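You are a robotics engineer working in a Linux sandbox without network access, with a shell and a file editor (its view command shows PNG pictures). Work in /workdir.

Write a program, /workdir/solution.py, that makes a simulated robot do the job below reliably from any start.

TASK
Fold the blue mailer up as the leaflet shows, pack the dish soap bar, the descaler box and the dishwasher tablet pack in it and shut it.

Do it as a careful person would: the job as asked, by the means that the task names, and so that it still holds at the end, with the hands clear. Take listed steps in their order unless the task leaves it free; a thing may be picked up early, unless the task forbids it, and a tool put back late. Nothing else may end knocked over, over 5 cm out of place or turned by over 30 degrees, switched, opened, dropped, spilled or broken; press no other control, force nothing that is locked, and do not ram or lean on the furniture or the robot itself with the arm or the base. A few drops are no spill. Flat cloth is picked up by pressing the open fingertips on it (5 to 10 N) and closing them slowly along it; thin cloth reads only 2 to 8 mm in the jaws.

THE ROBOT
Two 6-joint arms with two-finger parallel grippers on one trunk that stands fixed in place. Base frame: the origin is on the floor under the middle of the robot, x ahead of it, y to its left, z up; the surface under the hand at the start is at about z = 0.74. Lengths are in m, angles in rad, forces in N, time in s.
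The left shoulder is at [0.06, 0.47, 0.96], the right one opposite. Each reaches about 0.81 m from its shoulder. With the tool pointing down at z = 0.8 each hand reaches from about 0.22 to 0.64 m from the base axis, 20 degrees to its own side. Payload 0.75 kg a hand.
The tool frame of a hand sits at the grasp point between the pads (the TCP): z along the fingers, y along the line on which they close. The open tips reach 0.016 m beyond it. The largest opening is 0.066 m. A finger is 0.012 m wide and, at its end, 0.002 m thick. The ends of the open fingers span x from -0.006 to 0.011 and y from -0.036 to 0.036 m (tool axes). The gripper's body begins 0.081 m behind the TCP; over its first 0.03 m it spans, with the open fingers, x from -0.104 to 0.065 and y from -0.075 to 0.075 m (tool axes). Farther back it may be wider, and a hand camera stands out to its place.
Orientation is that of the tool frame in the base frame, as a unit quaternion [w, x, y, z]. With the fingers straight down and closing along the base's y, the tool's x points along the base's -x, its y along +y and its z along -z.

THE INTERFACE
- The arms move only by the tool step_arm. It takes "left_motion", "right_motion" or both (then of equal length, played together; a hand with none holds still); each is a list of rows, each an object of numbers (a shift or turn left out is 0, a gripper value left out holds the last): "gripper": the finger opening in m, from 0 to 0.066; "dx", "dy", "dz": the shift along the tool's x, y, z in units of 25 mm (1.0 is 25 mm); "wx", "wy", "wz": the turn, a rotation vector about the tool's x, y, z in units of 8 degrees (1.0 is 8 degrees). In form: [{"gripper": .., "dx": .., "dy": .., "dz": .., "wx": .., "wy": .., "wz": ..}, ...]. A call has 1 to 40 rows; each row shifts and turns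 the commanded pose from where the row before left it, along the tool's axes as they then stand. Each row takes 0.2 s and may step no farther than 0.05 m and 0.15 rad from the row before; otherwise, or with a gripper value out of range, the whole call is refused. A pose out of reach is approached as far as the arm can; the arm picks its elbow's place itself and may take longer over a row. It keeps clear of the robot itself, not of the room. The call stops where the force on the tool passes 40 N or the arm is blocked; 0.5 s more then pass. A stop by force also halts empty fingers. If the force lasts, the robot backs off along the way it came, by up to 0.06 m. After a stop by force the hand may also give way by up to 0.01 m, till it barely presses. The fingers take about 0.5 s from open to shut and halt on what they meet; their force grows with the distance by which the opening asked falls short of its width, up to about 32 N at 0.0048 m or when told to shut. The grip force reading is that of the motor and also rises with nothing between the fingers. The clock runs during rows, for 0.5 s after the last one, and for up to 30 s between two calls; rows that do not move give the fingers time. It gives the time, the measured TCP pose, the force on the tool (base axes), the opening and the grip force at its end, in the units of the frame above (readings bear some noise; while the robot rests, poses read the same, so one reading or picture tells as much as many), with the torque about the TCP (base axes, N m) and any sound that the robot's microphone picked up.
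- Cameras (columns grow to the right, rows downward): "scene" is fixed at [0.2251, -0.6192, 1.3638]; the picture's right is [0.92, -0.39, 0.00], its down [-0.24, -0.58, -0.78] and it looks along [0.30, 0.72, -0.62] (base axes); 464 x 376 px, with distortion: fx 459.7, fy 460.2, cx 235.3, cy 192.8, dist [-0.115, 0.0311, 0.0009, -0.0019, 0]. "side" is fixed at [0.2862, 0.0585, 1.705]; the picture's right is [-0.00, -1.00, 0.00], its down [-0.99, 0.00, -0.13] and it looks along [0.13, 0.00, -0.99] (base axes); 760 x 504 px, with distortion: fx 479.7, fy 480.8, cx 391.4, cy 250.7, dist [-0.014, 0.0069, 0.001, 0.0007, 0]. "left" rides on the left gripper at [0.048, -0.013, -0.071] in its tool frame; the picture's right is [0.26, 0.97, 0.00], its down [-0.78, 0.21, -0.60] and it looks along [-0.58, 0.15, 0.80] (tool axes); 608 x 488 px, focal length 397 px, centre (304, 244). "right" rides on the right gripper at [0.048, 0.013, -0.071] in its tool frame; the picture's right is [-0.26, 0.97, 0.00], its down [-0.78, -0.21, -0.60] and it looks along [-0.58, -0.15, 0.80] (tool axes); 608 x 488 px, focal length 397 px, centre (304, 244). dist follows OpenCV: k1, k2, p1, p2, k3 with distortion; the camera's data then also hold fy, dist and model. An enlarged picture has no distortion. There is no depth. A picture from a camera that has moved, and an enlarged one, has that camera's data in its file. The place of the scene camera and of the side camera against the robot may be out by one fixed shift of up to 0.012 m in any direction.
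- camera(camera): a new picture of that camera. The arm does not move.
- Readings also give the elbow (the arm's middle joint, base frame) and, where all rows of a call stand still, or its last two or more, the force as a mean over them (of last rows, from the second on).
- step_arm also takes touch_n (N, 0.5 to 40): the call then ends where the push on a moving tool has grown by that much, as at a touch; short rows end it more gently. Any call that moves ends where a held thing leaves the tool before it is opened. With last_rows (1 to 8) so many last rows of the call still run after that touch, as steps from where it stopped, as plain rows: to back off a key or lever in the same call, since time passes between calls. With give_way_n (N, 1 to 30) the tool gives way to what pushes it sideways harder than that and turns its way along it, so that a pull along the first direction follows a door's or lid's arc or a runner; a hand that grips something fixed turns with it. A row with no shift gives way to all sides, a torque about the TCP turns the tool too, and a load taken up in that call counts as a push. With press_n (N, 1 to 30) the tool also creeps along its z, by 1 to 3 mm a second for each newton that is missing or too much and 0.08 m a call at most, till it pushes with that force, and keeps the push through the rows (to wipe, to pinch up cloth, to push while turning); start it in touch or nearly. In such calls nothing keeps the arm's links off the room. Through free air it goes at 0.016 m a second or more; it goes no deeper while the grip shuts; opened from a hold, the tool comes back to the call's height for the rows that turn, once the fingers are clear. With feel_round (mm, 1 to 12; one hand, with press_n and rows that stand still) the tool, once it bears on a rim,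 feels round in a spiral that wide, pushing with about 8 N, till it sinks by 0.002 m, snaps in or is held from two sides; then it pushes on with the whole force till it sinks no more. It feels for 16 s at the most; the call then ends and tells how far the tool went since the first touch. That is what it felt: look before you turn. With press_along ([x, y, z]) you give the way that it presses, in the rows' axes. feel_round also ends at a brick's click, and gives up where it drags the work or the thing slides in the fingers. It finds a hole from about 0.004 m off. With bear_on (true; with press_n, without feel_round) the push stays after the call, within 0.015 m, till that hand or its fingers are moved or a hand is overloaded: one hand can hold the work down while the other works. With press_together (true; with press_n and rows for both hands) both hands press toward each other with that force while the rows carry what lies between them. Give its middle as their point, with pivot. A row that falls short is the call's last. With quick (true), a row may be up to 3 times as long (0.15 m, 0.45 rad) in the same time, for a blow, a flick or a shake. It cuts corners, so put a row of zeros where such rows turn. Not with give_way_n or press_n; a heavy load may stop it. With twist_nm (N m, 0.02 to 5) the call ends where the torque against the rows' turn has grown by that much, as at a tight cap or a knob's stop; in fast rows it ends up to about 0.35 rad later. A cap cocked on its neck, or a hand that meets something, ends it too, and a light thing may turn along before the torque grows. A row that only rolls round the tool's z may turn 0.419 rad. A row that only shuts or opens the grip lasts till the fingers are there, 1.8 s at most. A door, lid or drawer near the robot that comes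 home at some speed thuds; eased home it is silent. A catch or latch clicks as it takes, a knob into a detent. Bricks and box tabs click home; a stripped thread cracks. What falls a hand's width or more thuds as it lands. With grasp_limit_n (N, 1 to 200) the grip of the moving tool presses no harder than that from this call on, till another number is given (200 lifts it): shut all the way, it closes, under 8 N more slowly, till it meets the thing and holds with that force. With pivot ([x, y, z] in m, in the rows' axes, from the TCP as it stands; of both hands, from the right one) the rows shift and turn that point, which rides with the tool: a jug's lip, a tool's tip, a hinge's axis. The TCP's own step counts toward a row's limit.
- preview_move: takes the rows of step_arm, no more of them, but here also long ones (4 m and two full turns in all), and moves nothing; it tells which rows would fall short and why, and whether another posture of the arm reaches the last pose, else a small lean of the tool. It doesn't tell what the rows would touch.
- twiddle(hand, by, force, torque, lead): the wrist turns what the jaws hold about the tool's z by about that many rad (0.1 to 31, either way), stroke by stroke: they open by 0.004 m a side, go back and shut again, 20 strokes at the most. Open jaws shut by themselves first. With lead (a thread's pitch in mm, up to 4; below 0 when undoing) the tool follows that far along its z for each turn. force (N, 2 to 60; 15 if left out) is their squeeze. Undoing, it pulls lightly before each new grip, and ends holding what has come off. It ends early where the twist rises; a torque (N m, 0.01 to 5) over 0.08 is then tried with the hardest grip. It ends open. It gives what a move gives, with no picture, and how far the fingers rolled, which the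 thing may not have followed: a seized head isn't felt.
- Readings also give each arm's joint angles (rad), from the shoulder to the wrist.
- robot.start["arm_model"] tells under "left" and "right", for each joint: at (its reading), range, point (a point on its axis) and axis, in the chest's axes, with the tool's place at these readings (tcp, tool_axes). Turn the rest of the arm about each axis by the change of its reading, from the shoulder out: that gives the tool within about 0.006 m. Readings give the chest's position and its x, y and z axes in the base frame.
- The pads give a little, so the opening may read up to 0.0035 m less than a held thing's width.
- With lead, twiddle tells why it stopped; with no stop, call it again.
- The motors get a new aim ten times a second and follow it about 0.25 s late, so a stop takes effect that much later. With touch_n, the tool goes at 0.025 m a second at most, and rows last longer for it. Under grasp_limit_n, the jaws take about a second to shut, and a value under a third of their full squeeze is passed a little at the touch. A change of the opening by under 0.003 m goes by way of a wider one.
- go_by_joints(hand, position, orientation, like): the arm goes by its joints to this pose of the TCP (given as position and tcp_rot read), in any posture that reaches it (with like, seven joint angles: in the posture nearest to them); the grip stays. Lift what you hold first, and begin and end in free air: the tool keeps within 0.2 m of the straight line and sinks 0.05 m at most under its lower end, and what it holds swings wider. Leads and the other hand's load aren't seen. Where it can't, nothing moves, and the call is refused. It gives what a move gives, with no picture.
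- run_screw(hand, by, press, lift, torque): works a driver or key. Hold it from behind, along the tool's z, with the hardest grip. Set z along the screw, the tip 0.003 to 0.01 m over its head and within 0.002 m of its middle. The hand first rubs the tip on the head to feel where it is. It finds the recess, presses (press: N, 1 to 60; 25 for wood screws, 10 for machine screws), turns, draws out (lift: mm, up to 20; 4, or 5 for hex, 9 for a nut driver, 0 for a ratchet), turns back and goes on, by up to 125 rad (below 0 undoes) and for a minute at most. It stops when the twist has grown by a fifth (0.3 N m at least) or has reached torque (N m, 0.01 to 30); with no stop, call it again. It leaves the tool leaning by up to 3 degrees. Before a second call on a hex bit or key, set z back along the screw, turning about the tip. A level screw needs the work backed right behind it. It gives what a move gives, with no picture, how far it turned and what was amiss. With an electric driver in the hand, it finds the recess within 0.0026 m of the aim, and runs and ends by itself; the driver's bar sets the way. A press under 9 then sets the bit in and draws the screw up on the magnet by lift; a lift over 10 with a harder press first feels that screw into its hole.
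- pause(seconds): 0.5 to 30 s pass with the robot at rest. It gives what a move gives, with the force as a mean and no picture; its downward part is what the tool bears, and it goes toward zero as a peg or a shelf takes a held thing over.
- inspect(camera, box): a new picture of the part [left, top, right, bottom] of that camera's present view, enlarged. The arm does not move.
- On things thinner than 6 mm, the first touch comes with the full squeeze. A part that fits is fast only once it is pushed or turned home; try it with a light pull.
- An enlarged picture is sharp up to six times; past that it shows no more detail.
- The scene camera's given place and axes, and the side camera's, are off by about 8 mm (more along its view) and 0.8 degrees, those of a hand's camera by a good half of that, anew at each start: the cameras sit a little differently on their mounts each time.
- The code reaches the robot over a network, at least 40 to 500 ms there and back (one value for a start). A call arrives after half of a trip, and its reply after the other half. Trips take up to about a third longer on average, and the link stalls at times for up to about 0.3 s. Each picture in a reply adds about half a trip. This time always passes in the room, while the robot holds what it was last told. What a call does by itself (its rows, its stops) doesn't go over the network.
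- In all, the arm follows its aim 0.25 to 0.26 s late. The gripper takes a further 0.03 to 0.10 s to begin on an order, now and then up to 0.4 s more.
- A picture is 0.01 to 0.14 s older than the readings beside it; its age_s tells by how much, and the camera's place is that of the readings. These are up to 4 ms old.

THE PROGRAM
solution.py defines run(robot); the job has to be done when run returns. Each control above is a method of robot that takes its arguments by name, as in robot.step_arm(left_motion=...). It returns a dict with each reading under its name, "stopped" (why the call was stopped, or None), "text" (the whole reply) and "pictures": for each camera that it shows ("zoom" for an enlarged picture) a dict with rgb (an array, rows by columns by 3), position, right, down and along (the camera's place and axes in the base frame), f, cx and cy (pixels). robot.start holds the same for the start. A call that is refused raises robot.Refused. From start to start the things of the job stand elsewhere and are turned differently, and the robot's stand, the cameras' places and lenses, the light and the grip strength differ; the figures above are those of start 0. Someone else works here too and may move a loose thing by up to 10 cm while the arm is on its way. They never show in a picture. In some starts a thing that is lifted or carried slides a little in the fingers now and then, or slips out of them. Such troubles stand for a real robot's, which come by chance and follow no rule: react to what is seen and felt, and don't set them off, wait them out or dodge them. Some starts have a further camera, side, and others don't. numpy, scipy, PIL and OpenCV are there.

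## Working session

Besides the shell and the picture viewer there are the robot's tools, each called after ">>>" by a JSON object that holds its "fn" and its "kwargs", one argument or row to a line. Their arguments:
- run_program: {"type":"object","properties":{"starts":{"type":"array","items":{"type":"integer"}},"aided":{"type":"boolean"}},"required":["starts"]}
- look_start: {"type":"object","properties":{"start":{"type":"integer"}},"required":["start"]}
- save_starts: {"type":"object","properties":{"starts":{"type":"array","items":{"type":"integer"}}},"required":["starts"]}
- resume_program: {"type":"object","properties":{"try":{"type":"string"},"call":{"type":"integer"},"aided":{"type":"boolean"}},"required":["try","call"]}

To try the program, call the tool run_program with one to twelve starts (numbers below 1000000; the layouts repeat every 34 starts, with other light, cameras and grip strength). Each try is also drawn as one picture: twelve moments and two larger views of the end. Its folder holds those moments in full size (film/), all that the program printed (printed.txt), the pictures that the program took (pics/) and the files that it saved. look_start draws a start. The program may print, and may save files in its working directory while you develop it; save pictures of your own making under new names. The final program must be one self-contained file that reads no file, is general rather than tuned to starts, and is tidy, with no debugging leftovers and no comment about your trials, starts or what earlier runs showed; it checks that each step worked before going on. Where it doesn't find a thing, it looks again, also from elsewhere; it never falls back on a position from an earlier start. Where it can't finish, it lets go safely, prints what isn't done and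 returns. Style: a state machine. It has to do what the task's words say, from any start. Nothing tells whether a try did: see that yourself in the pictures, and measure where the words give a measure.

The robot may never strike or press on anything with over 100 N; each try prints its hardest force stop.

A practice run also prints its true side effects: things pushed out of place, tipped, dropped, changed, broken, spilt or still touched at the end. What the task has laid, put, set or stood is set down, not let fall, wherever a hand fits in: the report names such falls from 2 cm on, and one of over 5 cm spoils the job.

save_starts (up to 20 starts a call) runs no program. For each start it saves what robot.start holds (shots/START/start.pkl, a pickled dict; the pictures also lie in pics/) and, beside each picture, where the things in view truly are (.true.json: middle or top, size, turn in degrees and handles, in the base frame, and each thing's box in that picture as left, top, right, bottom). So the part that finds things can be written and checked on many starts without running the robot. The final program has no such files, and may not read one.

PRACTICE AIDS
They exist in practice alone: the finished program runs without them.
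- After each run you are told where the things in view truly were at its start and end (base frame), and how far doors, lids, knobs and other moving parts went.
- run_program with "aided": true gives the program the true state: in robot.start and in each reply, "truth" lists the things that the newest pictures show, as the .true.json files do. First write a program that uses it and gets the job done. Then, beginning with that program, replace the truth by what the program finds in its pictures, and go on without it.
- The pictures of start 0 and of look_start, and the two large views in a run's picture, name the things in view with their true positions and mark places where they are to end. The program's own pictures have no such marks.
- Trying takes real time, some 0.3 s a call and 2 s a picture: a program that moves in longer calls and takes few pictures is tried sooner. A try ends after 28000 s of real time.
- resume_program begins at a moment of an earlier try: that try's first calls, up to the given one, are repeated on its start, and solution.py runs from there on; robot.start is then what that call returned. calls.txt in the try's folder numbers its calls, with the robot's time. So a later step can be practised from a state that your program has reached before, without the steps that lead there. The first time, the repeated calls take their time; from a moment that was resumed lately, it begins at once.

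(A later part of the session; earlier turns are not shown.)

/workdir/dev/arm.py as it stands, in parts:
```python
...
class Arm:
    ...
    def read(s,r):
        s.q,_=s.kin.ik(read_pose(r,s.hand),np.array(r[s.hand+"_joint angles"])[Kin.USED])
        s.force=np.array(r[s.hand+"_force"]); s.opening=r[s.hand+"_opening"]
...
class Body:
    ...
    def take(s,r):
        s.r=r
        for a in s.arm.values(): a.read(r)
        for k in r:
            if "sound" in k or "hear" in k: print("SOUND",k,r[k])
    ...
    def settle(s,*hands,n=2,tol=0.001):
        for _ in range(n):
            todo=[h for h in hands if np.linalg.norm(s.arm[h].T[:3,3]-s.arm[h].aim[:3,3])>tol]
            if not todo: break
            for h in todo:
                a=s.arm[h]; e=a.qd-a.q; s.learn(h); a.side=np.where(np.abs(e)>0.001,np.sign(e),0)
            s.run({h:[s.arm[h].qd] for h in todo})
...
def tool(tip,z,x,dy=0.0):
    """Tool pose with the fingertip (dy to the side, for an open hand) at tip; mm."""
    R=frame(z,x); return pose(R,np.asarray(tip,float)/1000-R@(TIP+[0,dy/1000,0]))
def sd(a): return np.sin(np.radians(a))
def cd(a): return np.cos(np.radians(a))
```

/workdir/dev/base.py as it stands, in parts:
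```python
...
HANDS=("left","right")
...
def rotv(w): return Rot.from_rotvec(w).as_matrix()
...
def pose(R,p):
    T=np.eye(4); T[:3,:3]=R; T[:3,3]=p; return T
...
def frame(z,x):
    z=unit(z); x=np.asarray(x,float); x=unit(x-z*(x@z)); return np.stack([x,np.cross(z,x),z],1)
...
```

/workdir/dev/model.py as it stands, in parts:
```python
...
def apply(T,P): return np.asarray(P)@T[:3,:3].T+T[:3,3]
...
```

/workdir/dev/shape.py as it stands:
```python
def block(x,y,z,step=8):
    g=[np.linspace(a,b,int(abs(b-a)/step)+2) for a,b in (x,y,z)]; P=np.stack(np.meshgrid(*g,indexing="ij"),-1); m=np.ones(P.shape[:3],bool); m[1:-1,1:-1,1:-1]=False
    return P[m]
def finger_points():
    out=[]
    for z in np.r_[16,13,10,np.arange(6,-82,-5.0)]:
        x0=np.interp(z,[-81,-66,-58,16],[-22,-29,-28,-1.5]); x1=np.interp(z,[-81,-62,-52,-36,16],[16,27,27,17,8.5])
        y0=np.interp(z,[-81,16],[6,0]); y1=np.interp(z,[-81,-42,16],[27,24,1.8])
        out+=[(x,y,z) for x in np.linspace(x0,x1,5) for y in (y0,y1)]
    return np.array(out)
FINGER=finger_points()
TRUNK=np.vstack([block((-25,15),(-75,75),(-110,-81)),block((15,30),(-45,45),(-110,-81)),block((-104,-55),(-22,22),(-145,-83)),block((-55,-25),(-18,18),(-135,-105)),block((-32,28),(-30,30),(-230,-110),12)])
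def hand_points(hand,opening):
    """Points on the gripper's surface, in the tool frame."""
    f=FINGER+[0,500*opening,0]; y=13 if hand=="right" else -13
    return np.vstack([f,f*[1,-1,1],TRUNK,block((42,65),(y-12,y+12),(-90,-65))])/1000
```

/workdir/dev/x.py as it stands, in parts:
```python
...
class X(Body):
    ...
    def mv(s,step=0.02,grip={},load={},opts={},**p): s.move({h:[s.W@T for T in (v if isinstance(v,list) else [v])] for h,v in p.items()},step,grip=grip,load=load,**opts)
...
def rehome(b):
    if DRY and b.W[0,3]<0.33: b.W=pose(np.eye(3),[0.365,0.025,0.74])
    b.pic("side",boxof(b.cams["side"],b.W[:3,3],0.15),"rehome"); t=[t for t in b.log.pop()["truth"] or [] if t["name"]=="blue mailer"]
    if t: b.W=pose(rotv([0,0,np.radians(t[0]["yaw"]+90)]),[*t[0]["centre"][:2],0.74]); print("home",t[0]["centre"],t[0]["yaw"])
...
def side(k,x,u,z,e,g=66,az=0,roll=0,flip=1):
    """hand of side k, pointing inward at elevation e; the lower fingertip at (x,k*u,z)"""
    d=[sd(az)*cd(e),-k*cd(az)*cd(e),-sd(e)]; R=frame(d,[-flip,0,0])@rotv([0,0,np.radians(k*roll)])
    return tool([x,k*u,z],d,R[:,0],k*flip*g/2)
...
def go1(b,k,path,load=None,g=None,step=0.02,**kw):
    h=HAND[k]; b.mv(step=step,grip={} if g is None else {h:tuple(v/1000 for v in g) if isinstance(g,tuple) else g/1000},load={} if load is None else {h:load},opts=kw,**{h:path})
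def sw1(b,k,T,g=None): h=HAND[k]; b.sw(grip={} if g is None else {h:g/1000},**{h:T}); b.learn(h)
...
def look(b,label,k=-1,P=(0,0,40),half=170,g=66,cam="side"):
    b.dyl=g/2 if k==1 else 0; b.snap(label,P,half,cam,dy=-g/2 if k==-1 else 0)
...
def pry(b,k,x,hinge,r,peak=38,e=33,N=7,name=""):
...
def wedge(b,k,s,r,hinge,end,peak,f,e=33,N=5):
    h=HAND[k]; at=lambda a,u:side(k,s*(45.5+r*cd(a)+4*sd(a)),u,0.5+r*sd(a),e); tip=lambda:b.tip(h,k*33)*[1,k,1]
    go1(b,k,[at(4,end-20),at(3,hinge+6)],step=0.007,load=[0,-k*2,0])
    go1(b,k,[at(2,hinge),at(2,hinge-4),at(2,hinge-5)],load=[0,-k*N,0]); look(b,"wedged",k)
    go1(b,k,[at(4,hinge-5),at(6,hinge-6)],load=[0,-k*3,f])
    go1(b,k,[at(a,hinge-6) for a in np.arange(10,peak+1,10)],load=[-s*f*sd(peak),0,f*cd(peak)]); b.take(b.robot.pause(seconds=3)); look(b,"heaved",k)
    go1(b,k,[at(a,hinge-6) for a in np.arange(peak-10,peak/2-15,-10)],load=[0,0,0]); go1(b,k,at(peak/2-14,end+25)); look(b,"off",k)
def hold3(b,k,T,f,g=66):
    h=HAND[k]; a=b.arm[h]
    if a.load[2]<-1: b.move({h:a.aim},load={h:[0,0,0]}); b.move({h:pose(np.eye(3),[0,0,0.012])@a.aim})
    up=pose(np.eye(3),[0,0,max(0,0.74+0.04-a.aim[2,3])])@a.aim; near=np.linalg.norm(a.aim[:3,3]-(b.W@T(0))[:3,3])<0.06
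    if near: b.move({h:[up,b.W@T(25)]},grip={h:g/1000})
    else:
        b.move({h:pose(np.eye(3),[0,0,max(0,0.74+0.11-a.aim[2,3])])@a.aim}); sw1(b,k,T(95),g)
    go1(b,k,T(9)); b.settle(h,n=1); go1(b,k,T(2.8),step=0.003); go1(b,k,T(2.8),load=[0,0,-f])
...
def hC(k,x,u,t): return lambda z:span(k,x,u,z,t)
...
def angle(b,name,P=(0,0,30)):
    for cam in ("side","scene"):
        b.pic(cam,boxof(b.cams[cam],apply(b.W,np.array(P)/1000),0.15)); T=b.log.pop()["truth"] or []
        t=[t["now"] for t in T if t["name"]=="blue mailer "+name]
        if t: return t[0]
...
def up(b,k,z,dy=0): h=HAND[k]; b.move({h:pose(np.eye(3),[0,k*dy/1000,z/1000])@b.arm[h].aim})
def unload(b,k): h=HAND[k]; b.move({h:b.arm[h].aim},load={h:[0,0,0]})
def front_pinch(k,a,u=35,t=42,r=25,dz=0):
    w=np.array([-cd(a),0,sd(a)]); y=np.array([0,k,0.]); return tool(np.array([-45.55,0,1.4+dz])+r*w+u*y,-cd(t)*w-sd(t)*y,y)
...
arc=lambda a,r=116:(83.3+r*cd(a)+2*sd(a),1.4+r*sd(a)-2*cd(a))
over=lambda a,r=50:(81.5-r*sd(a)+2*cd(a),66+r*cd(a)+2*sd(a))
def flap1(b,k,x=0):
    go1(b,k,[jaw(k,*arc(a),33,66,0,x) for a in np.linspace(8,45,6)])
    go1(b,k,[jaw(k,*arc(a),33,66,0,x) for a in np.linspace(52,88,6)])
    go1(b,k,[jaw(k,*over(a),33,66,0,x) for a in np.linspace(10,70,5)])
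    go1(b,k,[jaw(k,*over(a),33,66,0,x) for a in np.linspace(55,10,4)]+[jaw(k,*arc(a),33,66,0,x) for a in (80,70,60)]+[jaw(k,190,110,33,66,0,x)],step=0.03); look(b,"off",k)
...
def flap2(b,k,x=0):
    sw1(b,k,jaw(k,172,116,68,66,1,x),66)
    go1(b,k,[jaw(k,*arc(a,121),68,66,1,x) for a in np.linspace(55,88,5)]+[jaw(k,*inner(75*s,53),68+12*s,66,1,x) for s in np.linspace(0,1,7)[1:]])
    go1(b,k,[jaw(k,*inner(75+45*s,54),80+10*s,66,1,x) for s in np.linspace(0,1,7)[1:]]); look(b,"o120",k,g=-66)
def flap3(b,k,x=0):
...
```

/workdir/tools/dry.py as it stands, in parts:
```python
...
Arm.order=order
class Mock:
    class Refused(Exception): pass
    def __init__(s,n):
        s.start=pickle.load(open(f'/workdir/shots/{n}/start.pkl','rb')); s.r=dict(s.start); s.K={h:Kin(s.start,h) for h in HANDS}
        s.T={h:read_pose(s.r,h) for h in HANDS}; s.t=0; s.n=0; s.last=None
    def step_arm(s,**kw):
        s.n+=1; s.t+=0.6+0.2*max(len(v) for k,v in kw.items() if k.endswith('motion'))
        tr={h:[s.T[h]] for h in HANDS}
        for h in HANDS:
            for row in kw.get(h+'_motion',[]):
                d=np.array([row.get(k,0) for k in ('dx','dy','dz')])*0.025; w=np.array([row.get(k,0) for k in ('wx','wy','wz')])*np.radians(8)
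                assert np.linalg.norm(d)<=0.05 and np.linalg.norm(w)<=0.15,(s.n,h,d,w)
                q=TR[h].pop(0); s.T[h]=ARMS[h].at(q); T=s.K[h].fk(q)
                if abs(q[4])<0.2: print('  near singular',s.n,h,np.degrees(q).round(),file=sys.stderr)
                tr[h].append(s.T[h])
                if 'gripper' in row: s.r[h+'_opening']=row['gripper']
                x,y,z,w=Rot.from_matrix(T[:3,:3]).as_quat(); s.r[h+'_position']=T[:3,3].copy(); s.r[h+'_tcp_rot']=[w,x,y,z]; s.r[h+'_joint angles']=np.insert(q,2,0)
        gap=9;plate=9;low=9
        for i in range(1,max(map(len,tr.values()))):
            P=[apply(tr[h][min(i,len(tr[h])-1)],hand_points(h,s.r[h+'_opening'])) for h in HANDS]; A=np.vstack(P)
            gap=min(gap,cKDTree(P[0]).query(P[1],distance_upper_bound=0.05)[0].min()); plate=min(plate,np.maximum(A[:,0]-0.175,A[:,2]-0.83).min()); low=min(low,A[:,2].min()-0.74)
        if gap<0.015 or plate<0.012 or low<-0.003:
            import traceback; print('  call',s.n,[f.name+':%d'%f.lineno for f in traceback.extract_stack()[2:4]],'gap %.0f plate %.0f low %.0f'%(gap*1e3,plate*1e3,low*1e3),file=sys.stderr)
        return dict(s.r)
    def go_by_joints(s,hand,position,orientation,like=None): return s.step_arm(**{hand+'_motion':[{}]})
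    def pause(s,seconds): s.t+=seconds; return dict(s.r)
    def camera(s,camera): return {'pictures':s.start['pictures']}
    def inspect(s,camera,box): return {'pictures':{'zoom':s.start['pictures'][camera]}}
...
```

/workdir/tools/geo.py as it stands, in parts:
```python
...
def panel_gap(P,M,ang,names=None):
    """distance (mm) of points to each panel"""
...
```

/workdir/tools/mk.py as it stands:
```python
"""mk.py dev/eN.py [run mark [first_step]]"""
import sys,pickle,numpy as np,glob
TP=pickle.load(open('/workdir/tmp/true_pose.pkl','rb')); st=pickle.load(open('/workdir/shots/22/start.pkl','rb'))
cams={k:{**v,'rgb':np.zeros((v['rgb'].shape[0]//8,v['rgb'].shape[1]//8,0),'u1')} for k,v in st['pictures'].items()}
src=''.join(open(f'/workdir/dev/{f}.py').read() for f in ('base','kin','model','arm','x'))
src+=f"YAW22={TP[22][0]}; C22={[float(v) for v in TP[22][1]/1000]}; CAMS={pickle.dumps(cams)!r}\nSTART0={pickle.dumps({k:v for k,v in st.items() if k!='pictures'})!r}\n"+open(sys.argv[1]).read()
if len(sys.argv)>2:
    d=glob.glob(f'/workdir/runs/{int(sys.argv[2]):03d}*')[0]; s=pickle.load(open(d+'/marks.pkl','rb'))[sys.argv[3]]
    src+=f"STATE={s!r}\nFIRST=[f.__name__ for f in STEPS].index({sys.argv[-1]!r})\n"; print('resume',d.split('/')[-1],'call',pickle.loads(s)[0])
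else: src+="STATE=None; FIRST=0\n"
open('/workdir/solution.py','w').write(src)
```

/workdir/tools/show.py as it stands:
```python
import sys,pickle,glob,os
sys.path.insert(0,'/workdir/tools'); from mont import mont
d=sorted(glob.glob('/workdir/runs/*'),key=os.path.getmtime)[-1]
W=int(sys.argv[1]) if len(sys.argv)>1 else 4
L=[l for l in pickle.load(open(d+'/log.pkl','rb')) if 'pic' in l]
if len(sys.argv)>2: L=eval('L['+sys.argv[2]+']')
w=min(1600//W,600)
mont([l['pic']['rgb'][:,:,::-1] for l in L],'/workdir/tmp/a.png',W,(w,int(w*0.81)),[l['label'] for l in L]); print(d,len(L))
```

```bash
cd /workdir; python3 - <<'E'
s=open('tools/dry.py').read()
s=s.replace("class Mock:","exec(open('/workdir/tools/geo.py').read()); BB=[]; _i=X.__init__\ndef _init(s,r): _i(s,r); BB.append(s)\nX.__init__=_init\nclass Mock:")
s=s.replace("        if gap<0.015","""        b=BB[0]; near={}
        if getattr(b,'avoid',None):
            for h in HANDS:
                for T in tr[h][1:]:
                    for n,g in panel_gap(apply(T,hand_points(h,s.r[h+'_opening'])),b.W@getattr(b,'extra',np.eye(4)),b.ang,b.avoid).items():
                        if g<9: near[h[0]+':'+n]=min(near.get(h[0]+':'+n,99),round(g))
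        if near or gap<0.015""")
s=s.replace("low*1e3),file","low*1e3),near,file")
open('tools/dry.py','w').write(s)
E
cat > dev/e20.py <<'E'
def jaw(k,u,z,e,g,inner,x=0,lean=13):
    x=x-6; T=side(k,x,u,z,e,-g if inner else g,flip=-1); p=np.array([x,k*u,z])/1000; R=rotv(T[:3,1]*np.radians(lean)); return pose(R,p-R@p)@T
def front1(b):
    sw1(b,-1,side(-1,-72,135,60,33),66); hold3(b,1,hC(1,6,5,28),19,52); rehome(b); pry(b,-1,-72,79.9,41,name="right front ear"); wedge(b,-1,-1,50,79.9,121,80,3)
def back1(b):
    go1(b,-1,[side(-1,-90,160,40,33),side(-1,72,140,30,33)]); rehome(b); pry(b,-1,72,79.9,41,name="right back ear"); wedge(b,-1,1,50,79.9,121,62,3)
def behind(a,r=155,u=52):
    e=np.interp(a,[15,50,100,150],[35,18,18,28]); d=np.interp(a,[20,90,150],[14,9,6])
    return side(-1,45.5+r*cd(a)+d*sd(a),u,1.4+r*sd(a)-d*cd(a),e,0)
def back2(b):
    hold3(b,1,hC(1,0,138,38),20); rehome(b)
    sw1(b,-1,behind(25,u=165),0); go1(b,-1,[behind(15,u=160),behind(15)])
    for A in ((25,35,45,55,65,75,85,95,105),(115,125,135,143,150),(155,160)):
        go1(b,-1,[behind(a) for a in A],step=0.03); look(b,"a%d"%A[-1],g=0)
    b.take(b.robot.pause(seconds=4)); go1(b,-1,[behind(a) for a in (150,140,130,120,110,100,90,80,72)]+[behind(72,u=160)],step=0.03); look(b,"off",g=0)
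    b.ang={"back":82,"lid":12}; b.avoid=["lid","tuck","left wing","right wing"]
def dx(x): return pose(np.eye(3),[x/1000,0,0])
def pinch(b):
    unload(b,1); up(b,1,70); rehome(b)
    sw1(b,1,dx(-12)@front_pinch(1,85,r=85,u=85),66); go1(b,1,dx(-12)@front_pinch(1,85,r=16,u=45)); b.settle("left",n=1)
    go1(b,1,[dx(-12*(1-s))@front_pinch(1,85,r=16,u=45) for s in np.linspace(0,1,7)[1:]],g=(66,0)); go1(b,1,front_pinch(1,88,r=14,u=45),load=[0,0,-10]); look(b,"pressed",1,g=0); rehome(b)
def slant(k,tip,e,lean,flip,roll=0):
    d=cd(lean)*np.array([0,-k*cd(e),-sd(e)])+[sd(lean),0,0]; R=frame(d,[-flip,0,0])@rotv([0,0,np.radians(k*roll)]); return tool(tip,d,R[:,0])
def earpt(k,s,a,f,rw,rho=32,off=4):
    w=np.array([s*cd(a),0,sd(a)]); n=np.array([-s*sd(a),0,cd(a)]); y=np.array([0,k,0.])
    return np.array([s*45.55,k*79.9,1.4])+rw*w+rho*(cd(f)*y+sd(f)*n)-off*(-sd(f)*y+cd(f)*n)
def sweep(b,k,s,a,rw,e,lean,flip,f0=-25,end=150):
    at=lambda f:slant(k,earpt(k,s,a,f,rw),e,lean,flip)
    sw1(b,k,pose(np.eye(3),[0,k*0.07,0.03])@at(f0),0); go1(b,k,[pose(np.eye(3),[0,k*0.025,0])@at(f0),at(f0)])
    go1(b,k,[at(f) for f in np.linspace(f0+10,end,14)]); b.take(b.robot.pause(seconds=2)); look(b,"ear peak",k,g=0)
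    go1(b,k,[at(f) for f in np.linspace(end-15,60,7)]+[pose(np.eye(3),[0,k*0.06,0.03])@at(60)]); look(b,"ear off",k,g=0)
def ear(b):
    sweep(b,-1,-1,86,22,40,5,-1); sweep(b,-1,1,82,26,35,12,-1,-20)
def fork(b):
    sw1(b,-1,jaw(-1,240,80,33,66,0),66); go1(b,1,front_pinch(1,84,r=14,u=45,dz=35),load=[0,0,0]); go1(b,-1,[jaw(-1,240,8,33,66,0,-4),jaw(-1,199,8,33,66,0,-4)]); look(b,"fork",-1)
    go1(b,1,front_pinch(1,88,r=14,u=45),load=[0,0,0]);  go1(b,1,front_pinch(1,88,r=14,u=45),load=[0,0,-10]); rehome(b)
def r1(b): flap1(b,-1)
def r2(b): flap2(b,-1); flap3(b,-1)
def hp(tilt=0,a=88):
    R=rotv([np.radians(tilt),0,0]); p=np.array([0,-0.0847,0]); return pose(R,p-R@p)@front_pinch(-1,a,r=44,u=33,t=45)
def swap(b):
    go1(b,-1,[jaw(-1,75,20,90,10,1)]*2,g=45,load=[0,0,0]); up(b,-1,90); go1(b,-1,jaw(-1,150,120,90,10,1,-20))
    go1(b,1,[front_pinch(1,86,r=14,u=45)]*2,g=50,load=[0,0,0]); go1(b,1,[front_pinch(1,86,r=90,u=100),front_pinch(1,86,r=90,u=160)]); look(b,"let go",g=0); rehome(b)
    sw1(b,-1,front_pinch(-1,86,r=100,u=100,t=45),40); go1(b,-1,[front_pinch(-1,86,r=85,u=55,t=45),hp(0,86)]); b.settle("right",n=1); go1(b,-1,[hp(0,86)]*2,g=0); go1(b,-1,hp(),load=[0,0,-12]); look(b,"pinched",g=0); rehome(b)
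def ear2(b):
    sweep(b,1,-1,86,22,40,5,-1); sweep(b,1,1,82,26,35,12,-1,-20)
def tilted(u,z,tilt): return -84.7+(u+84.7)*cd(tilt)-z*sd(tilt),(u+84.7)*sd(tilt)+z*cd(tilt)
def fork2(b):
    sw1(b,1,jaw(1,250,130,33,66,0),66); go1(b,-1,[hp(a) for a in (5,10,15,22)],load=[0,0,-2]); look(b,"tilted",g=0)
    go1(b,1,[jaw(1,*tilted(235,-22,22),33,66,0),jaw(1,*tilted(199,-22,22),33,66,0)]); look(b,"fork",1)
    S=np.linspace(0,1,9)[1:]
    b.mv(right=[hp(22*(1-s)) for s in S],left=[jaw(1,*tilted(*arc(-10+65*s),22*(1-s)),33,66,0) for s in S],step=0.1,load={"right":[0,0,-14]}); look(b,"down",1)
def l1(b):
    k=1;x=0
    go1(b,k,[jaw(k,*arc(a),33,66,0,x) for a in np.linspace(60,88,5)]); look(b,"88",k)
    go1(b,k,[jaw(k,*over(a),33,66,0,x) for a in np.linspace(10,70,5)]); look(b,"o70",k)
    go1(b,k,[jaw(k,*over(a),33,66,0,x) for a in np.linspace(55,10,4)]+[jaw(k,*arc(a),33,66,0,x) for a in (80,70,60)]+[jaw(k,190,110,33,66,0,x)],step=0.03); look(b,"off",k); rehome(b)
def l2(b): flap2(b,1); flap3(b,1)
def fin(b):
    go1(b,1,[jaw(1,75,20,90,10,1)]*2,g=45,load=[0,0,0]); up(b,1,110); look(b,"end",cam="scene",half=130); look(b,"end",half=130)
STEPS=[front1,back1,back2,pinch,ear,fork,r1,r2,swap,ear2,fork2,l1,l2,fin]
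E
python3 tools/mk.py dev/e20.py 21 hold front1 && time python3 tools/dry.py
```

```text
resume 021_start22 call 19

dry ok 132 calls 253 s  call 53 ['ear:513', 'sweep:509'] gap 9000 plate 3 low 12 {}
  call 54 ['ear:513', 'sweep:509'] gap 9000 plate -2 low 12 {}
  call 55 ['ear:513', 'sweep:510'] gap 9000 plate 3 low 12 {}
  call 97 ['ear2:526', 'sweep:509'] gap 9000 plate 12 low 42 {}
  call 98 ['ear2:526', 'sweep:509'] gap 9000 plate 10 low 42 {}
  call 99 ['ear2:526', 'sweep:509'] gap 9000 plate 6 low 20 {}
  call 100 ['ear2:526', 'sweep:510'] gap 9000 plate 10 low 21 {}

real	0m10.838s
user	0m9.031s
sys	0m0.793s
```

```bash
cd /workdir; sed -i 's/-1,86,22,40,5,-1)/-1,86,22,40,6,1)/g' dev/e20.py; python3 tools/mk.py dev/e20.py 21 hold front1 && time python3 tools/dry.py
```

```text
resume 021_start22 call 19

dry ok 131 calls 253 s  call 55 ['ear:513', 'sweep:510'] gap 9000 plate 51 low 12 {'r:right wing': 1}
  call 56 ['ear:513', 'sweep:511'] gap 9000 plate 63 low 12 {'r:right wing': 3}
  call 99 ['ear2:526', 'sweep:510'] gap 9000 plate 58 low 21 {'l:left wing': 1}
  call 100 ['ear2:526', 'sweep:511'] gap 9000 plate 58 low 23 {'l:left wing': 3}

real	0m9.123s
user	0m8.972s
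sys	0m0.381s
```

```bash
cd /workdir; sed -i 's/-1,86,22,40,6,1)/-1,86,22,35,11,1)/g' dev/e20.py; python3 tools/mk.py dev/e20.py 21 hold front1 && time python3 tools/dry.py
```

```text
resume 021_start22 call 19

dry ok 131 calls 253 s
real	0m9.432s
user	0m9.240s
sys	0m0.333s
```

>>> {"fn": "resume_program", "kwargs": {
  "try": "021_start22",
  "call": 19,
  "aided": true
}}

```text
start 22: the program ran to its end; ended at 264 s after 183 calls; force stops 0; side effects: none; picture: runs/046_start22/film.png
truly, at the start (base frame, m): blue mailer middle [0.305, 0.025, 0.741], turned -91.0 degrees; dish soap bar middle [0.287, 0.337, 0.749], turned -31.0 degrees; blue mailer inside top [0.309, 0.025, 0.743], turned -91.0 degrees; descaler box middle [0.521, 0.192, 0.748], turned -110.0 degrees; dishwasher tablet pack middle [0.476, -0.189, 0.748], turned -54.0 degrees; vent tube middle [0.442, 0.425, 0.8], turned -90.0 degrees; vent tube middle [0.372, 0.425, 0.8], turned -90.0 degrees; vent tube middle [0.512, 0.425, 0.8], turned -90.0 degrees; blue mailer right wall top middle [0.303, -0.125, 0.741], turned to -0.0 degrees (shut 90.0, open 0.0); blue mailer right outer wall middle [0.304, -0.09, 0.741], turned to -0.0 degrees (shut 90.0, open 0.0); blue mailer right back ear middle [0.379, -0.075, 0.741], turned to 0.0 degrees (shut 90.0, open 0.0); blue mailer right inner wall middle [0.303, -0.159, 0.741], turned to -0.0 degrees (shut 90.0, open 0.0); blue mailer right front ear middle [0.229, -0.074, 0.741], turned to -0.0 degrees (shut 90.0, open 0.0); blue mailer right lid wing middle [0.456, -0.071, 0.741], turned to 0.0 degrees (shut 90.0, open 0.0); blue mailer back wall middle [0.382, 0.024, 0.741], turned to -0.0 degrees (shut 90.0,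 open 0.0); blue mailer front wall middle [0.228, 0.026, 0.741], turned to 0.0 degrees (shut 90.0, open 0.0)
truly, at the end (base frame, m): blue mailer middle [0.351, -0.003, 0.741], turned -100.0 degrees; dish soap bar middle [0.287, 0.337, 0.749], turned -31.0 degrees; blue mailer inside top [0.355, -0.003, 0.743], turned -100.0 degrees; descaler box middle [0.521, 0.195, 0.748], turned -110.0 degrees; dishwasher tablet pack middle [0.258, -0.302, 0.748], turned 0.0 degrees; blue mailer front wall middle [0.286, 0.008, 0.765], turned to 49.6 degrees (shut 90.0, open 0.0); blue mailer right front ear middle [0.285, -0.082, 0.776], turned to 62.8 degrees (shut 90.0, open 0.0); blue mailer right outer wall middle [0.332, -0.116, 0.742], turned to 0.0 degrees (shut 90.0, open 0.0); blue mailer back wall middle [0.405, -0.012, 0.772], turned to 73.3 degrees (shut 90.0, open 0.0); blue mailer right back ear middle [0.387, -0.11, 0.77], turned to 2.1 degrees (shut 90.0, open 0.0); blue mailer left lid wing middle [0.432, 0.08, 0.845], turned to 0.1 degrees (shut 90.0, open 0.0); blue mailer left front ear middle [0.304, 0.106, 0.764], turned to 0.9 degrees (shut 90.0, open 0.0); blue mailer right wall top middle [0.326, -0.15, 0.742], turned to 0.7 degrees (shut 90.0, open 0.0); blue mailer lid middle [0.417, -0.014, 0.846], turned to 12.4 degrees (shut 90.0, open 0.0); blue mailer left inner wall middle [0.381, 0.179, 0.742], turned to -0.0 degrees (shut 90.0, open 0.0); blue mailer right lid wing middle [0.401, -0.107, 0.845], turned to -0.1 degrees (shut 90.0, open 0.0)
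truly, parts that move: blue mailer right wall top turns from 90 (shut) to 0 (open) degrees: -0 at the start, -0 to 1 on the way, 0.7 at the end; blue mailer right outer wall turns from 90 (shut) to 0 (open) degrees: -0 at the start, -0 to 0.8 on the way, 0 at the end; blue mailer right back ear turns from 90 (shut) to 0 (open) degrees: 0 at the start, 0 to 36.8 on the way, 2.1 at the end; blue mailer right inner wall turns from 90 (shut) to 0 (open) degrees: -0 at the start, -0 to 1 on the way, 0.8 at the end; blue mailer right front ear turns from 90 (shut) to 0 (open) degrees: -0 at the start, -0 to 146.2 on the way, 62.8 at the end; blue mailer right lid wing turns from 90 (shut) to 0 (open) degrees: 0 at the start, -0.1 to 0.1 on the way, -0.1 at the end; blue mailer back wall turns from 90 (shut) to 0 (open) degrees: -0 at the start, -0 to 98.2 on the way, 73.3 at the end; blue mailer front wall turns from 90 (shut) to 0 (open) degrees: 0 at the start, 0 to 89.2 on the way, 49.6 at the end
 front=86
0.0 30.4
push L -58 33 9 / -3 -7 4 R -14 -99 20 / 2 3 10 | M[-15 -14   2] y-10 t0 Rback ear=2 Rfront ear=86 back=72 front=87
push L -58 34 9 / -3 -8 2 R -12 -99 19 / 1 1 18 | M[-16 -13   2] y-10 t0 Rback ear=2 Rfront ear=87 back=72 front=89
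shut L -56 36 9 / -3 -6 6 R -11 -101 24 / 2 4 0 | M[-14 -12   2] y-10 t0 Rback ear=2 Rfront ear=78 back=72 front=86
0.0 31.4
push L -56 36 9 / -2 -5 5 R -9 -97 23 / 3 3 11 | M[-14 -12   2] y-10 t0 Rback ear=2 Rfront ear=85 back=72 front=88
push L -56 36 9 / -2 -5 3 R -9 -96 22 / 4 3 18 | M[-14 -12   2] y-10 t0 Rback ear=2 Rfront ear=87 back=72 front=88
STOP stopped in row 2 (right hand): the held thing left the tool; the commanded pose is now the measured one
let go L -48 157 98 / 2 -2 -2 R -25 -150 129 / 1 2 -2 | M[ 4 -7  1] y-16 t0 Rback ear=2 Rfront ear=63
home [0.355, 0.015, 0.741] -106.0
pinched L -78 154 98 / 1 -1 -1 R -46 -41 30 / -1 -1 2 | M[0 0 1] y-16 t0 Rback ear=2 Rfront ear=62 back=74 front=50 lid=12
home [0.355, 0.015, 0.741] -106.0
ear peak L -25 53 27 / 3 -1 -2 R -45 -41 30 / -1 -0 0 | M[  6 -14   1] y-13 t0 Rback ear=2 Rfront ear=63 back=73 front=50
ear off L -18 159 57 / 2 -1 -2 R -45 -41 30 / -0 -0 1 | M[  6 -14   1] y-13 t0 Rback ear=2 Rfront ear=63 back=73 front=50
ear peak L 32 54 31 / -2 3 1 R -44 -41 29 / -1 0 0 | M[  1 -18   1] y-10 t0 Rfront ear=63 back=73 front=50 lid=12
ear off L 25 160 62 / 3 -0 -2 R -44 -41 29 / -0 0 0 | M[  1 -18   1] y-10 t0 Rback ear=2 Rfront ear=63 back=73 front=50
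tilted L -7 233 159 / 3 -1 -2 R -50 -53 59 / 0 1 1 | M[  1 -18   1] y-10 t0 Rback ear=2 Rfront ear=63 back=73 front=50 lid=12
fork L -7 149 142 / 1 -1 2 R -50 -53 59 / 0 2 1 | M[  1 -18   1] y-10 t0 Rback ear=2 Rfront ear=63 back=73 front=50 lid=12
down L -5 115 151 / -2 1 2 R -46 -47 24 / -2 -2 1 | M[  1 -18   1] y-10 t0 Rback ear=2 Rfront ear=63 back=73 front=50
88 L -5 53 174 / -2 1 0 R -46 -46 25 / -1 -3 1 | M[  1 -18   1] y-10 t0 Rback ear=2 Rfront ear=63 back=73 front=50 lid=12
o70 L -5 0 141 / -2 2 1 R -46 -46 25 / -1 -2 1 | M[  1 -18   1] y-10 t0 Rback ear=2 Rfront ear=63 back=73 front=50 lid=12
off L -5 155 165 / 2 -0 -2 R -46 -46 25 / -1 -2 2 | M[  1 -18   1] y-10 t0 Rback ear=2 Rfront ear=63 back=73 front=50 lid=12
home [0.351, -0.003, 0.741] -100.0
ERR left cannot reach [0.4 0.2 0.9] [  34.   12.  121.   28.   29. -176.]
marks {'front1': 19, 'back1': 50, 'back2': 75, 'pinch': 95, 'ear': 105, 'fork': 119, 'r1': 126, 'r2': 131, 'swap': 160, 'ear2': 174, 'fork2': 188, 'l1': 195, 'l2': 202}
```

```bash
cd /workdir; head -48 runs/046_start22/printed.txt; python3 tools/show.py 5 8:23
```

```text
home [0.361, 0.025, 0.741] -91.0
pried L 8 6 6 / 0 -2 22 R -75 -111 24 / -2 -9 -0 | M[0 1 1] y-1 t0 Rfront ear=35
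  down [-71.9 125.6   0.4] push [-74.9 118.9   0.5] [ 0.5 -9.2  5.3] top [-74.9 111.2  24.1] [-1.8 -9.2 -0.4] probe [-71.9 109.6   4.1] [-1.6 -2.8  1.5]
wedged L 8 6 6 / -0 -0 22 R -99 -74 1 / -0 -7 1 | M[0 1 1] y-1 t0 Rfront ear=29 front=6
heaved L 8 6 6 / 0 -2 21 R -54 -77 46 / -6 -3 -3 | M[0 1 1] y-1 t0 Rfront ear=24 front=89
off L 9 6 6 / 0 -2 22 R -91 -144 23 / 2 2 -2 | M[1 1 1] y-1 t0 Rfront ear=14 front=49
home [0.362, 0.026, 0.741] -91.0
pried L 8 6 6 / -1 0 22 R 74 -111 25 / 0 -5 -1 | M[0 1 1] y0 t0 Rback ear=37 Rfront ear=14 front=49
  down [ 72.8 125.2   0.6] push [ 72.6 119.6   0.7] [ -2.5 -14.3   7.8] top [ 73.9 110.6  25.5] [ 0.4 -4.8 -1.1] probe [ 73.  109.5   5.7] [-2.1 -2.2  1.7]
wedged L 8 6 6 / -0 0 23 R 95 -76 1 / -4 -10 1 | M[1 2 1] y0 t0 Rback ear=32 Rfront ear=14 back=2 front=49 lid=-3
heaved L 8 6 6 / -2 -0 22 R 72 -78 37 / 6 -1 -7 | M[0 2 2] y0 t0 Rback ear=25 back=62 front=49
off L 8 6 6 / -0 -1 22 R 95 -146 16 / 3 2 -4 | M[0 2 1] y0 t0 Rback ear=16 Rfront ear=14 back=29 front=49
home [0.359, 0.028, 0.742] -91.0
a105 L 2 135 6 / 2 -5 23 R 18 -53 155 / 4 1 -2 | Louter=3 Ltop=2 M[-2 -1  6] y-2 t3 Rback ear=16 back=98 lid=7
a150 L 1 135 6 / 3 -3 23 R -78 -53 88 / 3 0 2 | Lback ear=-2 Ltop=2 M[-4 -1  3] y-3 t1 Rfront ear=14 front=48 lid=21
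a160 L 1 135 6 / -0 -4 24 R -90 -53 63 / 3 -0 2 | Lback ear=-4 Ltop=2 M[-5 -1  2] y-3 t0 Rfront ear=14 front=48 lid=31
off L 1 135 6 / 2 -2 24 R 104 -159 147 / 3 1 -2 | Ltop=2 M[-6 -1  2] y-3 t0 Rback ear=2 back=80 front=48 lid=14
home [0.355, 0.025, 0.742] -93.0
pressed L -46 42 16 / 0 -4 11 R 112 -153 147 / 3 1 -0 | M[ 0 -4  1] y-6 t0 Rfront ear=14 back=76 front=80 lid=13
home [0.355, 0.021, 0.741] -96.0
ear peak L -47 50 10 / 0 0 7 R -24 -57 22 / 0 -3 2 | M[2 8 1] y-2 t0 Rback ear=2 Rfront ear=146 back=73 front=82
ear off L -48 50 9 / 1 -0 8 R -22 -157 55 / 0 1 -3 | M[2 8 1] y-3 t0 Rback ear=2 Rfront ear=82 back=73 front=82
ear peak L -48 50 9 / 1 -0 6 R 28 -54 29 / -3 -2 2 | M[2 8 1] y-2 t0 Rback ear=2 Rfront ear=82 back=73 front=82
ear off L -48 50 9 / 1 1 6 R 24 -158 62 / 1 2 -2 | M[2 8 1] y-2 t0 Rback ear=2 Rfront ear=82 front=82
fork L -46 45 50 / 2 -2 -1 R -11 -205 82 / -2 -1 2 | M[-5  0 22] y-6 t27 Rfront ear=82 back=72 front=57
home [0.352, 0.022, 0.741] -97.0
off L -45 45 9 / -0 1 9 R -3 -194 189 / 2 2 -1 | M[0 0 1] y-7 t0 Rfront ear=82 back=72 front=87 lid=12
o120 L -45 45 9 / -1 1 8 R -16 -119 36 / -2 -4 0 | M[0 0 1] y-7 t0 Rback ear=2 Rfront ear=82 front=87
g30 L -45 45 9 / -1 1 7 R -11 -109 16 / 4 5 1 | M[ 0 -1  1] y-7 t0 Rback ear=2 Rfront ear=82 front=86
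shut L -54 36 10 / -3 -9 2 R -17 -96 16 / 4 13 -0 | M[ -9 -10   2] y-8 t0 Rback ear=2 Rfront ear=85 back=72 front=87
0.0028 31.2
push L -53 36 10 / -0 -6 3 R -17 -97 15 / 2 6 13 | M[ -9 -10   2] y-8 t0 Rback ear=2 Rfront ear=83 back=72 front=88
push L -53 36 10 / -1 -7 3 R -17 -97 15 / 2 7 14 | M[ -9 -10   2] y-8 t0 Rback ear=2 Rfront ear=83 back=72 front=88
shut L -59 32 9 / -3 -7 6 R -14 -100 22 / 1 2 -0 | M[-15 -15   2] y-10 t1 Rback ear=2 Rfront ear=86 back=72 front=86
0.0 30.4
push L -58 33 9 / -3 -7 4 R -14 -99 20 / 2 3 10 | M[-15 -14   2] y-10 t0 Rback ear=2 Rfront ear=86 back=72 front=87
push L -58 34 9 / -3 -8 2 R -12 -99 19 / 1 1 18 | M[-16 -13   2] y-10 t0 Rback ear=2 Rfront ear=87 back=72 front=89
shut L -56 36 9 / -3 -6 6 R -11 -101 24 / 2 4 0 | M[-14 -12   2] y-10 t0 Rback ear=2 Rfront ear=78 back=72 front=86
0.0 31.4
push L -56 36 9 / -2 -5 5 R -9 -97 23 / 3 3 11 | M[-14 -12   2] y-10 t0 Rback ear=2 Rfront ear=85 back=72 front=88
push L -56 36 9 / -2 -5 3 R -9 -96 22 / 4 3 18 | M[-14 -12   2] y-10 t0 Rback ear=2 Rfront ear=87 back=72 front=88
STOP stopped in row 2 (right hand): the held thing left the tool; the commanded pose is now the measured one
let go L -48 157 98 / 2 -2 -2 R -25 -150 129 / 1 2 -2 | M[ 4 -7  1] y-16 t0 Rback ear=2 Rfront ear=63
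home [0.355, 0.015, 0.741] -106.0
pinched L -78 154 98 / 1 -1 -1 R -46 -41 30 / -1 -1 2 | M[0 0 1] y-16 t0 Rback ear=2 Rfront ear=62 back=74 front=50 lid=12
home [0.355, 0.015, 0.741] -106.0
ear peak L -25 53 27 / 3 -1 -2 R -45 -41 30 / -1 -0 0 | M[  6 -14   1] y-13 t0 Rback ear=2 Rfront ear=63 back=73 front=50
ear off L -18 159 57 / 2 -1 -2 R -45 -41 30 / -0 -0 1 | M[  6 -14   1] y-13 t0 Rback ear=2 Rfront ear=63 back=73 front=50
/workdir/runs/046_start22 15
```

View /workdir/tmp/a.png

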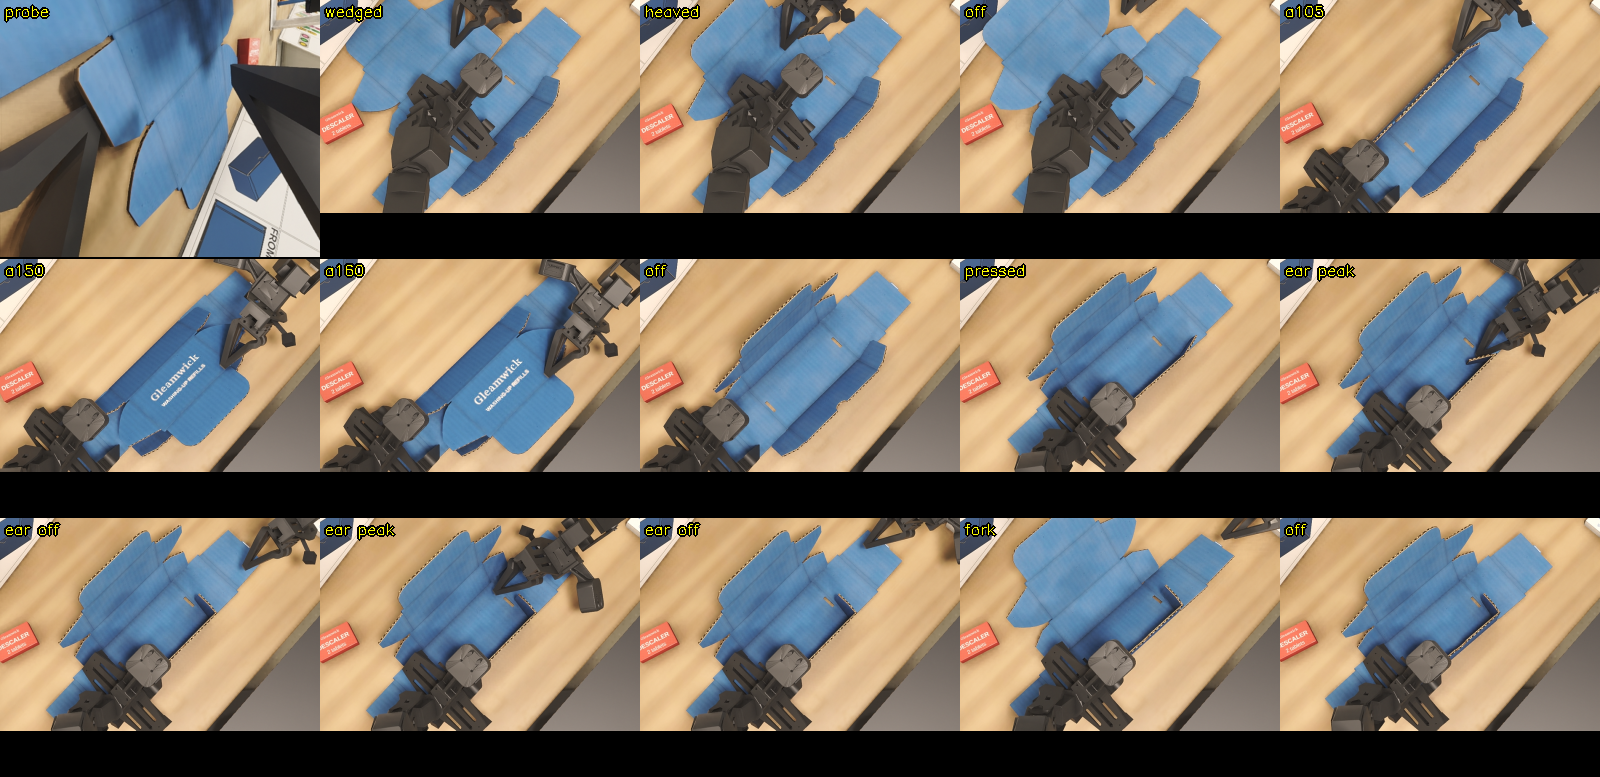

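```bash
cd /workdir
cat > dev/e21.py <<'E'
exec_=0
def front1(b):
    sw1(b,-1,side(-1,-72,135,60,33),66); hold3(b,1,hC(1,6,5,28),19,52); rehome(b); pry(b,-1,-72,79.9,41,name="right front ear"); wedge(b,-1,-1,50,79.9,121,80,3)
def back1(b):
    go1(b,-1,[side(-1,-90,160,40,33),side(-1,72,140,30,33)]); rehome(b); pry(b,-1,72,79.9,41,name="right back ear"); wedge(b,-1,1,50,79.9,121,62,3)
def behind(a,r=155,u=52,e=None):
    e=np.interp(a,[15,50,100,150],[35,18,18,28]) if e is None else e; d=np.interp(a,[20,90,150],[14,9,5])
    return side(-1,45.5+r*cd(a)+d*sd(a),u,1.4+r*sd(a)-d*cd(a),e,0)
def back2(b):
    hold3(b,1,hC(1,0,138,38),20); rehome(b)
    sw1(b,-1,behind(25,u=165),0); go1(b,-1,[behind(15,u=160),behind(15)])
    go1(b,-1,[behind(a) for a in (25,35,45,55,65,75,85,95,105,115,125,130)],step=0.03); look(b,"a130",g=0); rehome(b)
def back3(b):
    at=lambda a:behind(a,52,35,42)
    go1(b,-1,[behind(130+4*s,155-103*s,52-17*s,24+18*s) for s in np.linspace(0,1,9)[1:]]); look(b,"slid",g=0)
    for a in (142,150,158,164,170):
        go1(b,-1,at(a),step=0.004); look(b,"a%d"%a,g=0); print(angle(b,"back wall"))
        if abs(b.arm["right"].force[2])>26: break
    b.take(b.robot.pause(seconds=3)); go1(b,-1,[at(a) for a in (150,140,130,120,110,100,90)]+[behind(80,56,40,42),behind(62,56,45,42),behind(62,56,160,42)],step=0.02); look(b,"off",g=0)
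    for t in (3,6): b.take(b.robot.pause(seconds=t)); look(b,"wait",g=0)
    b.ang={"back":84,"lid":10}; b.avoid=["lid","tuck","left wing","right wing"]
def front2(b):
    k=-1;h="right";t=15; rehome(b)
    def at(a,up=0,r=53): d=2+4*sd(a); return tool([-(45.5+r*cd(a)+d*sd(a)),-8,1.4+r*sd(a)-d*cd(a)+up],[sd(t),0,-cd(t)],[1,0,0])
    go1(b,-1,side(-1,-40,170,120,42,0)); sw1(b,k,at(25,90),50); go1(b,k,at(25))
    go1(b,k,[at(a) for a in np.arange(35,136,10)],load=[2,0,0]); look(b,"135",k,g=0); go1(b,k,at(135),load=[0,0,0])
    for a in (142,150,158,164,170):
        go1(b,-1,at(a),step=0.004); look(b,"a%d"%a,g=0); print(angle(b,"front wall"))
        if abs(b.arm["right"].force[2])>26: break
    b.take(b.robot.pause(seconds=3)); go1(b,k,[at(a) for a in np.arange(150,65,-10)]+[at(65,70)],step=0.03); look(b,"off",k,g=0)
    for t in (3,6): b.take(b.robot.pause(seconds=t)); look(b,"wait",g=0)
    unload(b,1); up(b,1,70); look(b,"free",g=0); look(b,"free",g=0,cam="scene")
STEPS=[front1,back1,back2,back3,front2]
E
python3 tools/mk.py dev/e21.py 21 hold front1 && time python3 tools/dry.py
```

```text
resume 021_start22 call 19

dry ok 63 calls 128 s  call 53 ['front2:505', 'go1:347'] gap 9000 plate -2 low 3 {}
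  call 54 ['front2:506', 'go1:347'] gap 48 plate 6 low 3 {}
  call 58 ['front2:508', 'go1:347'] gap 47 plate 46 low 3 {'r:lid': 6}
  call 59 ['front2:508', 'go1:347'] gap 48 plate 47 low 3 {'r:lid': 4}
  call 60 ['front2:508', 'go1:347'] gap 48 plate 47 low 3 {'r:lid': 3}

real	0m5.180s
user	0m2.448s
sys	0m0.257s
```

```bash
cd /workdir; python3 - <<'E'
s=open('dev/e21.py').read()
s=s.replace("def at(a,up=0,r=53): d=2+4*sd(a); return","def at(a,up=0,r=53): d=2+4*sd(a); t=np.interp(a,[50,150],[2,21]); return")
open('dev/e21.py','w').write(s)
E
python3 tools/mk.py dev/e21.py 21 hold front1 && time python3 tools/dry.py
```

```text
resume 021_start22 call 19

dry ok 63 calls 128 s
real	0m2.458s
user	0m2.352s
sys	0m0.348s
```

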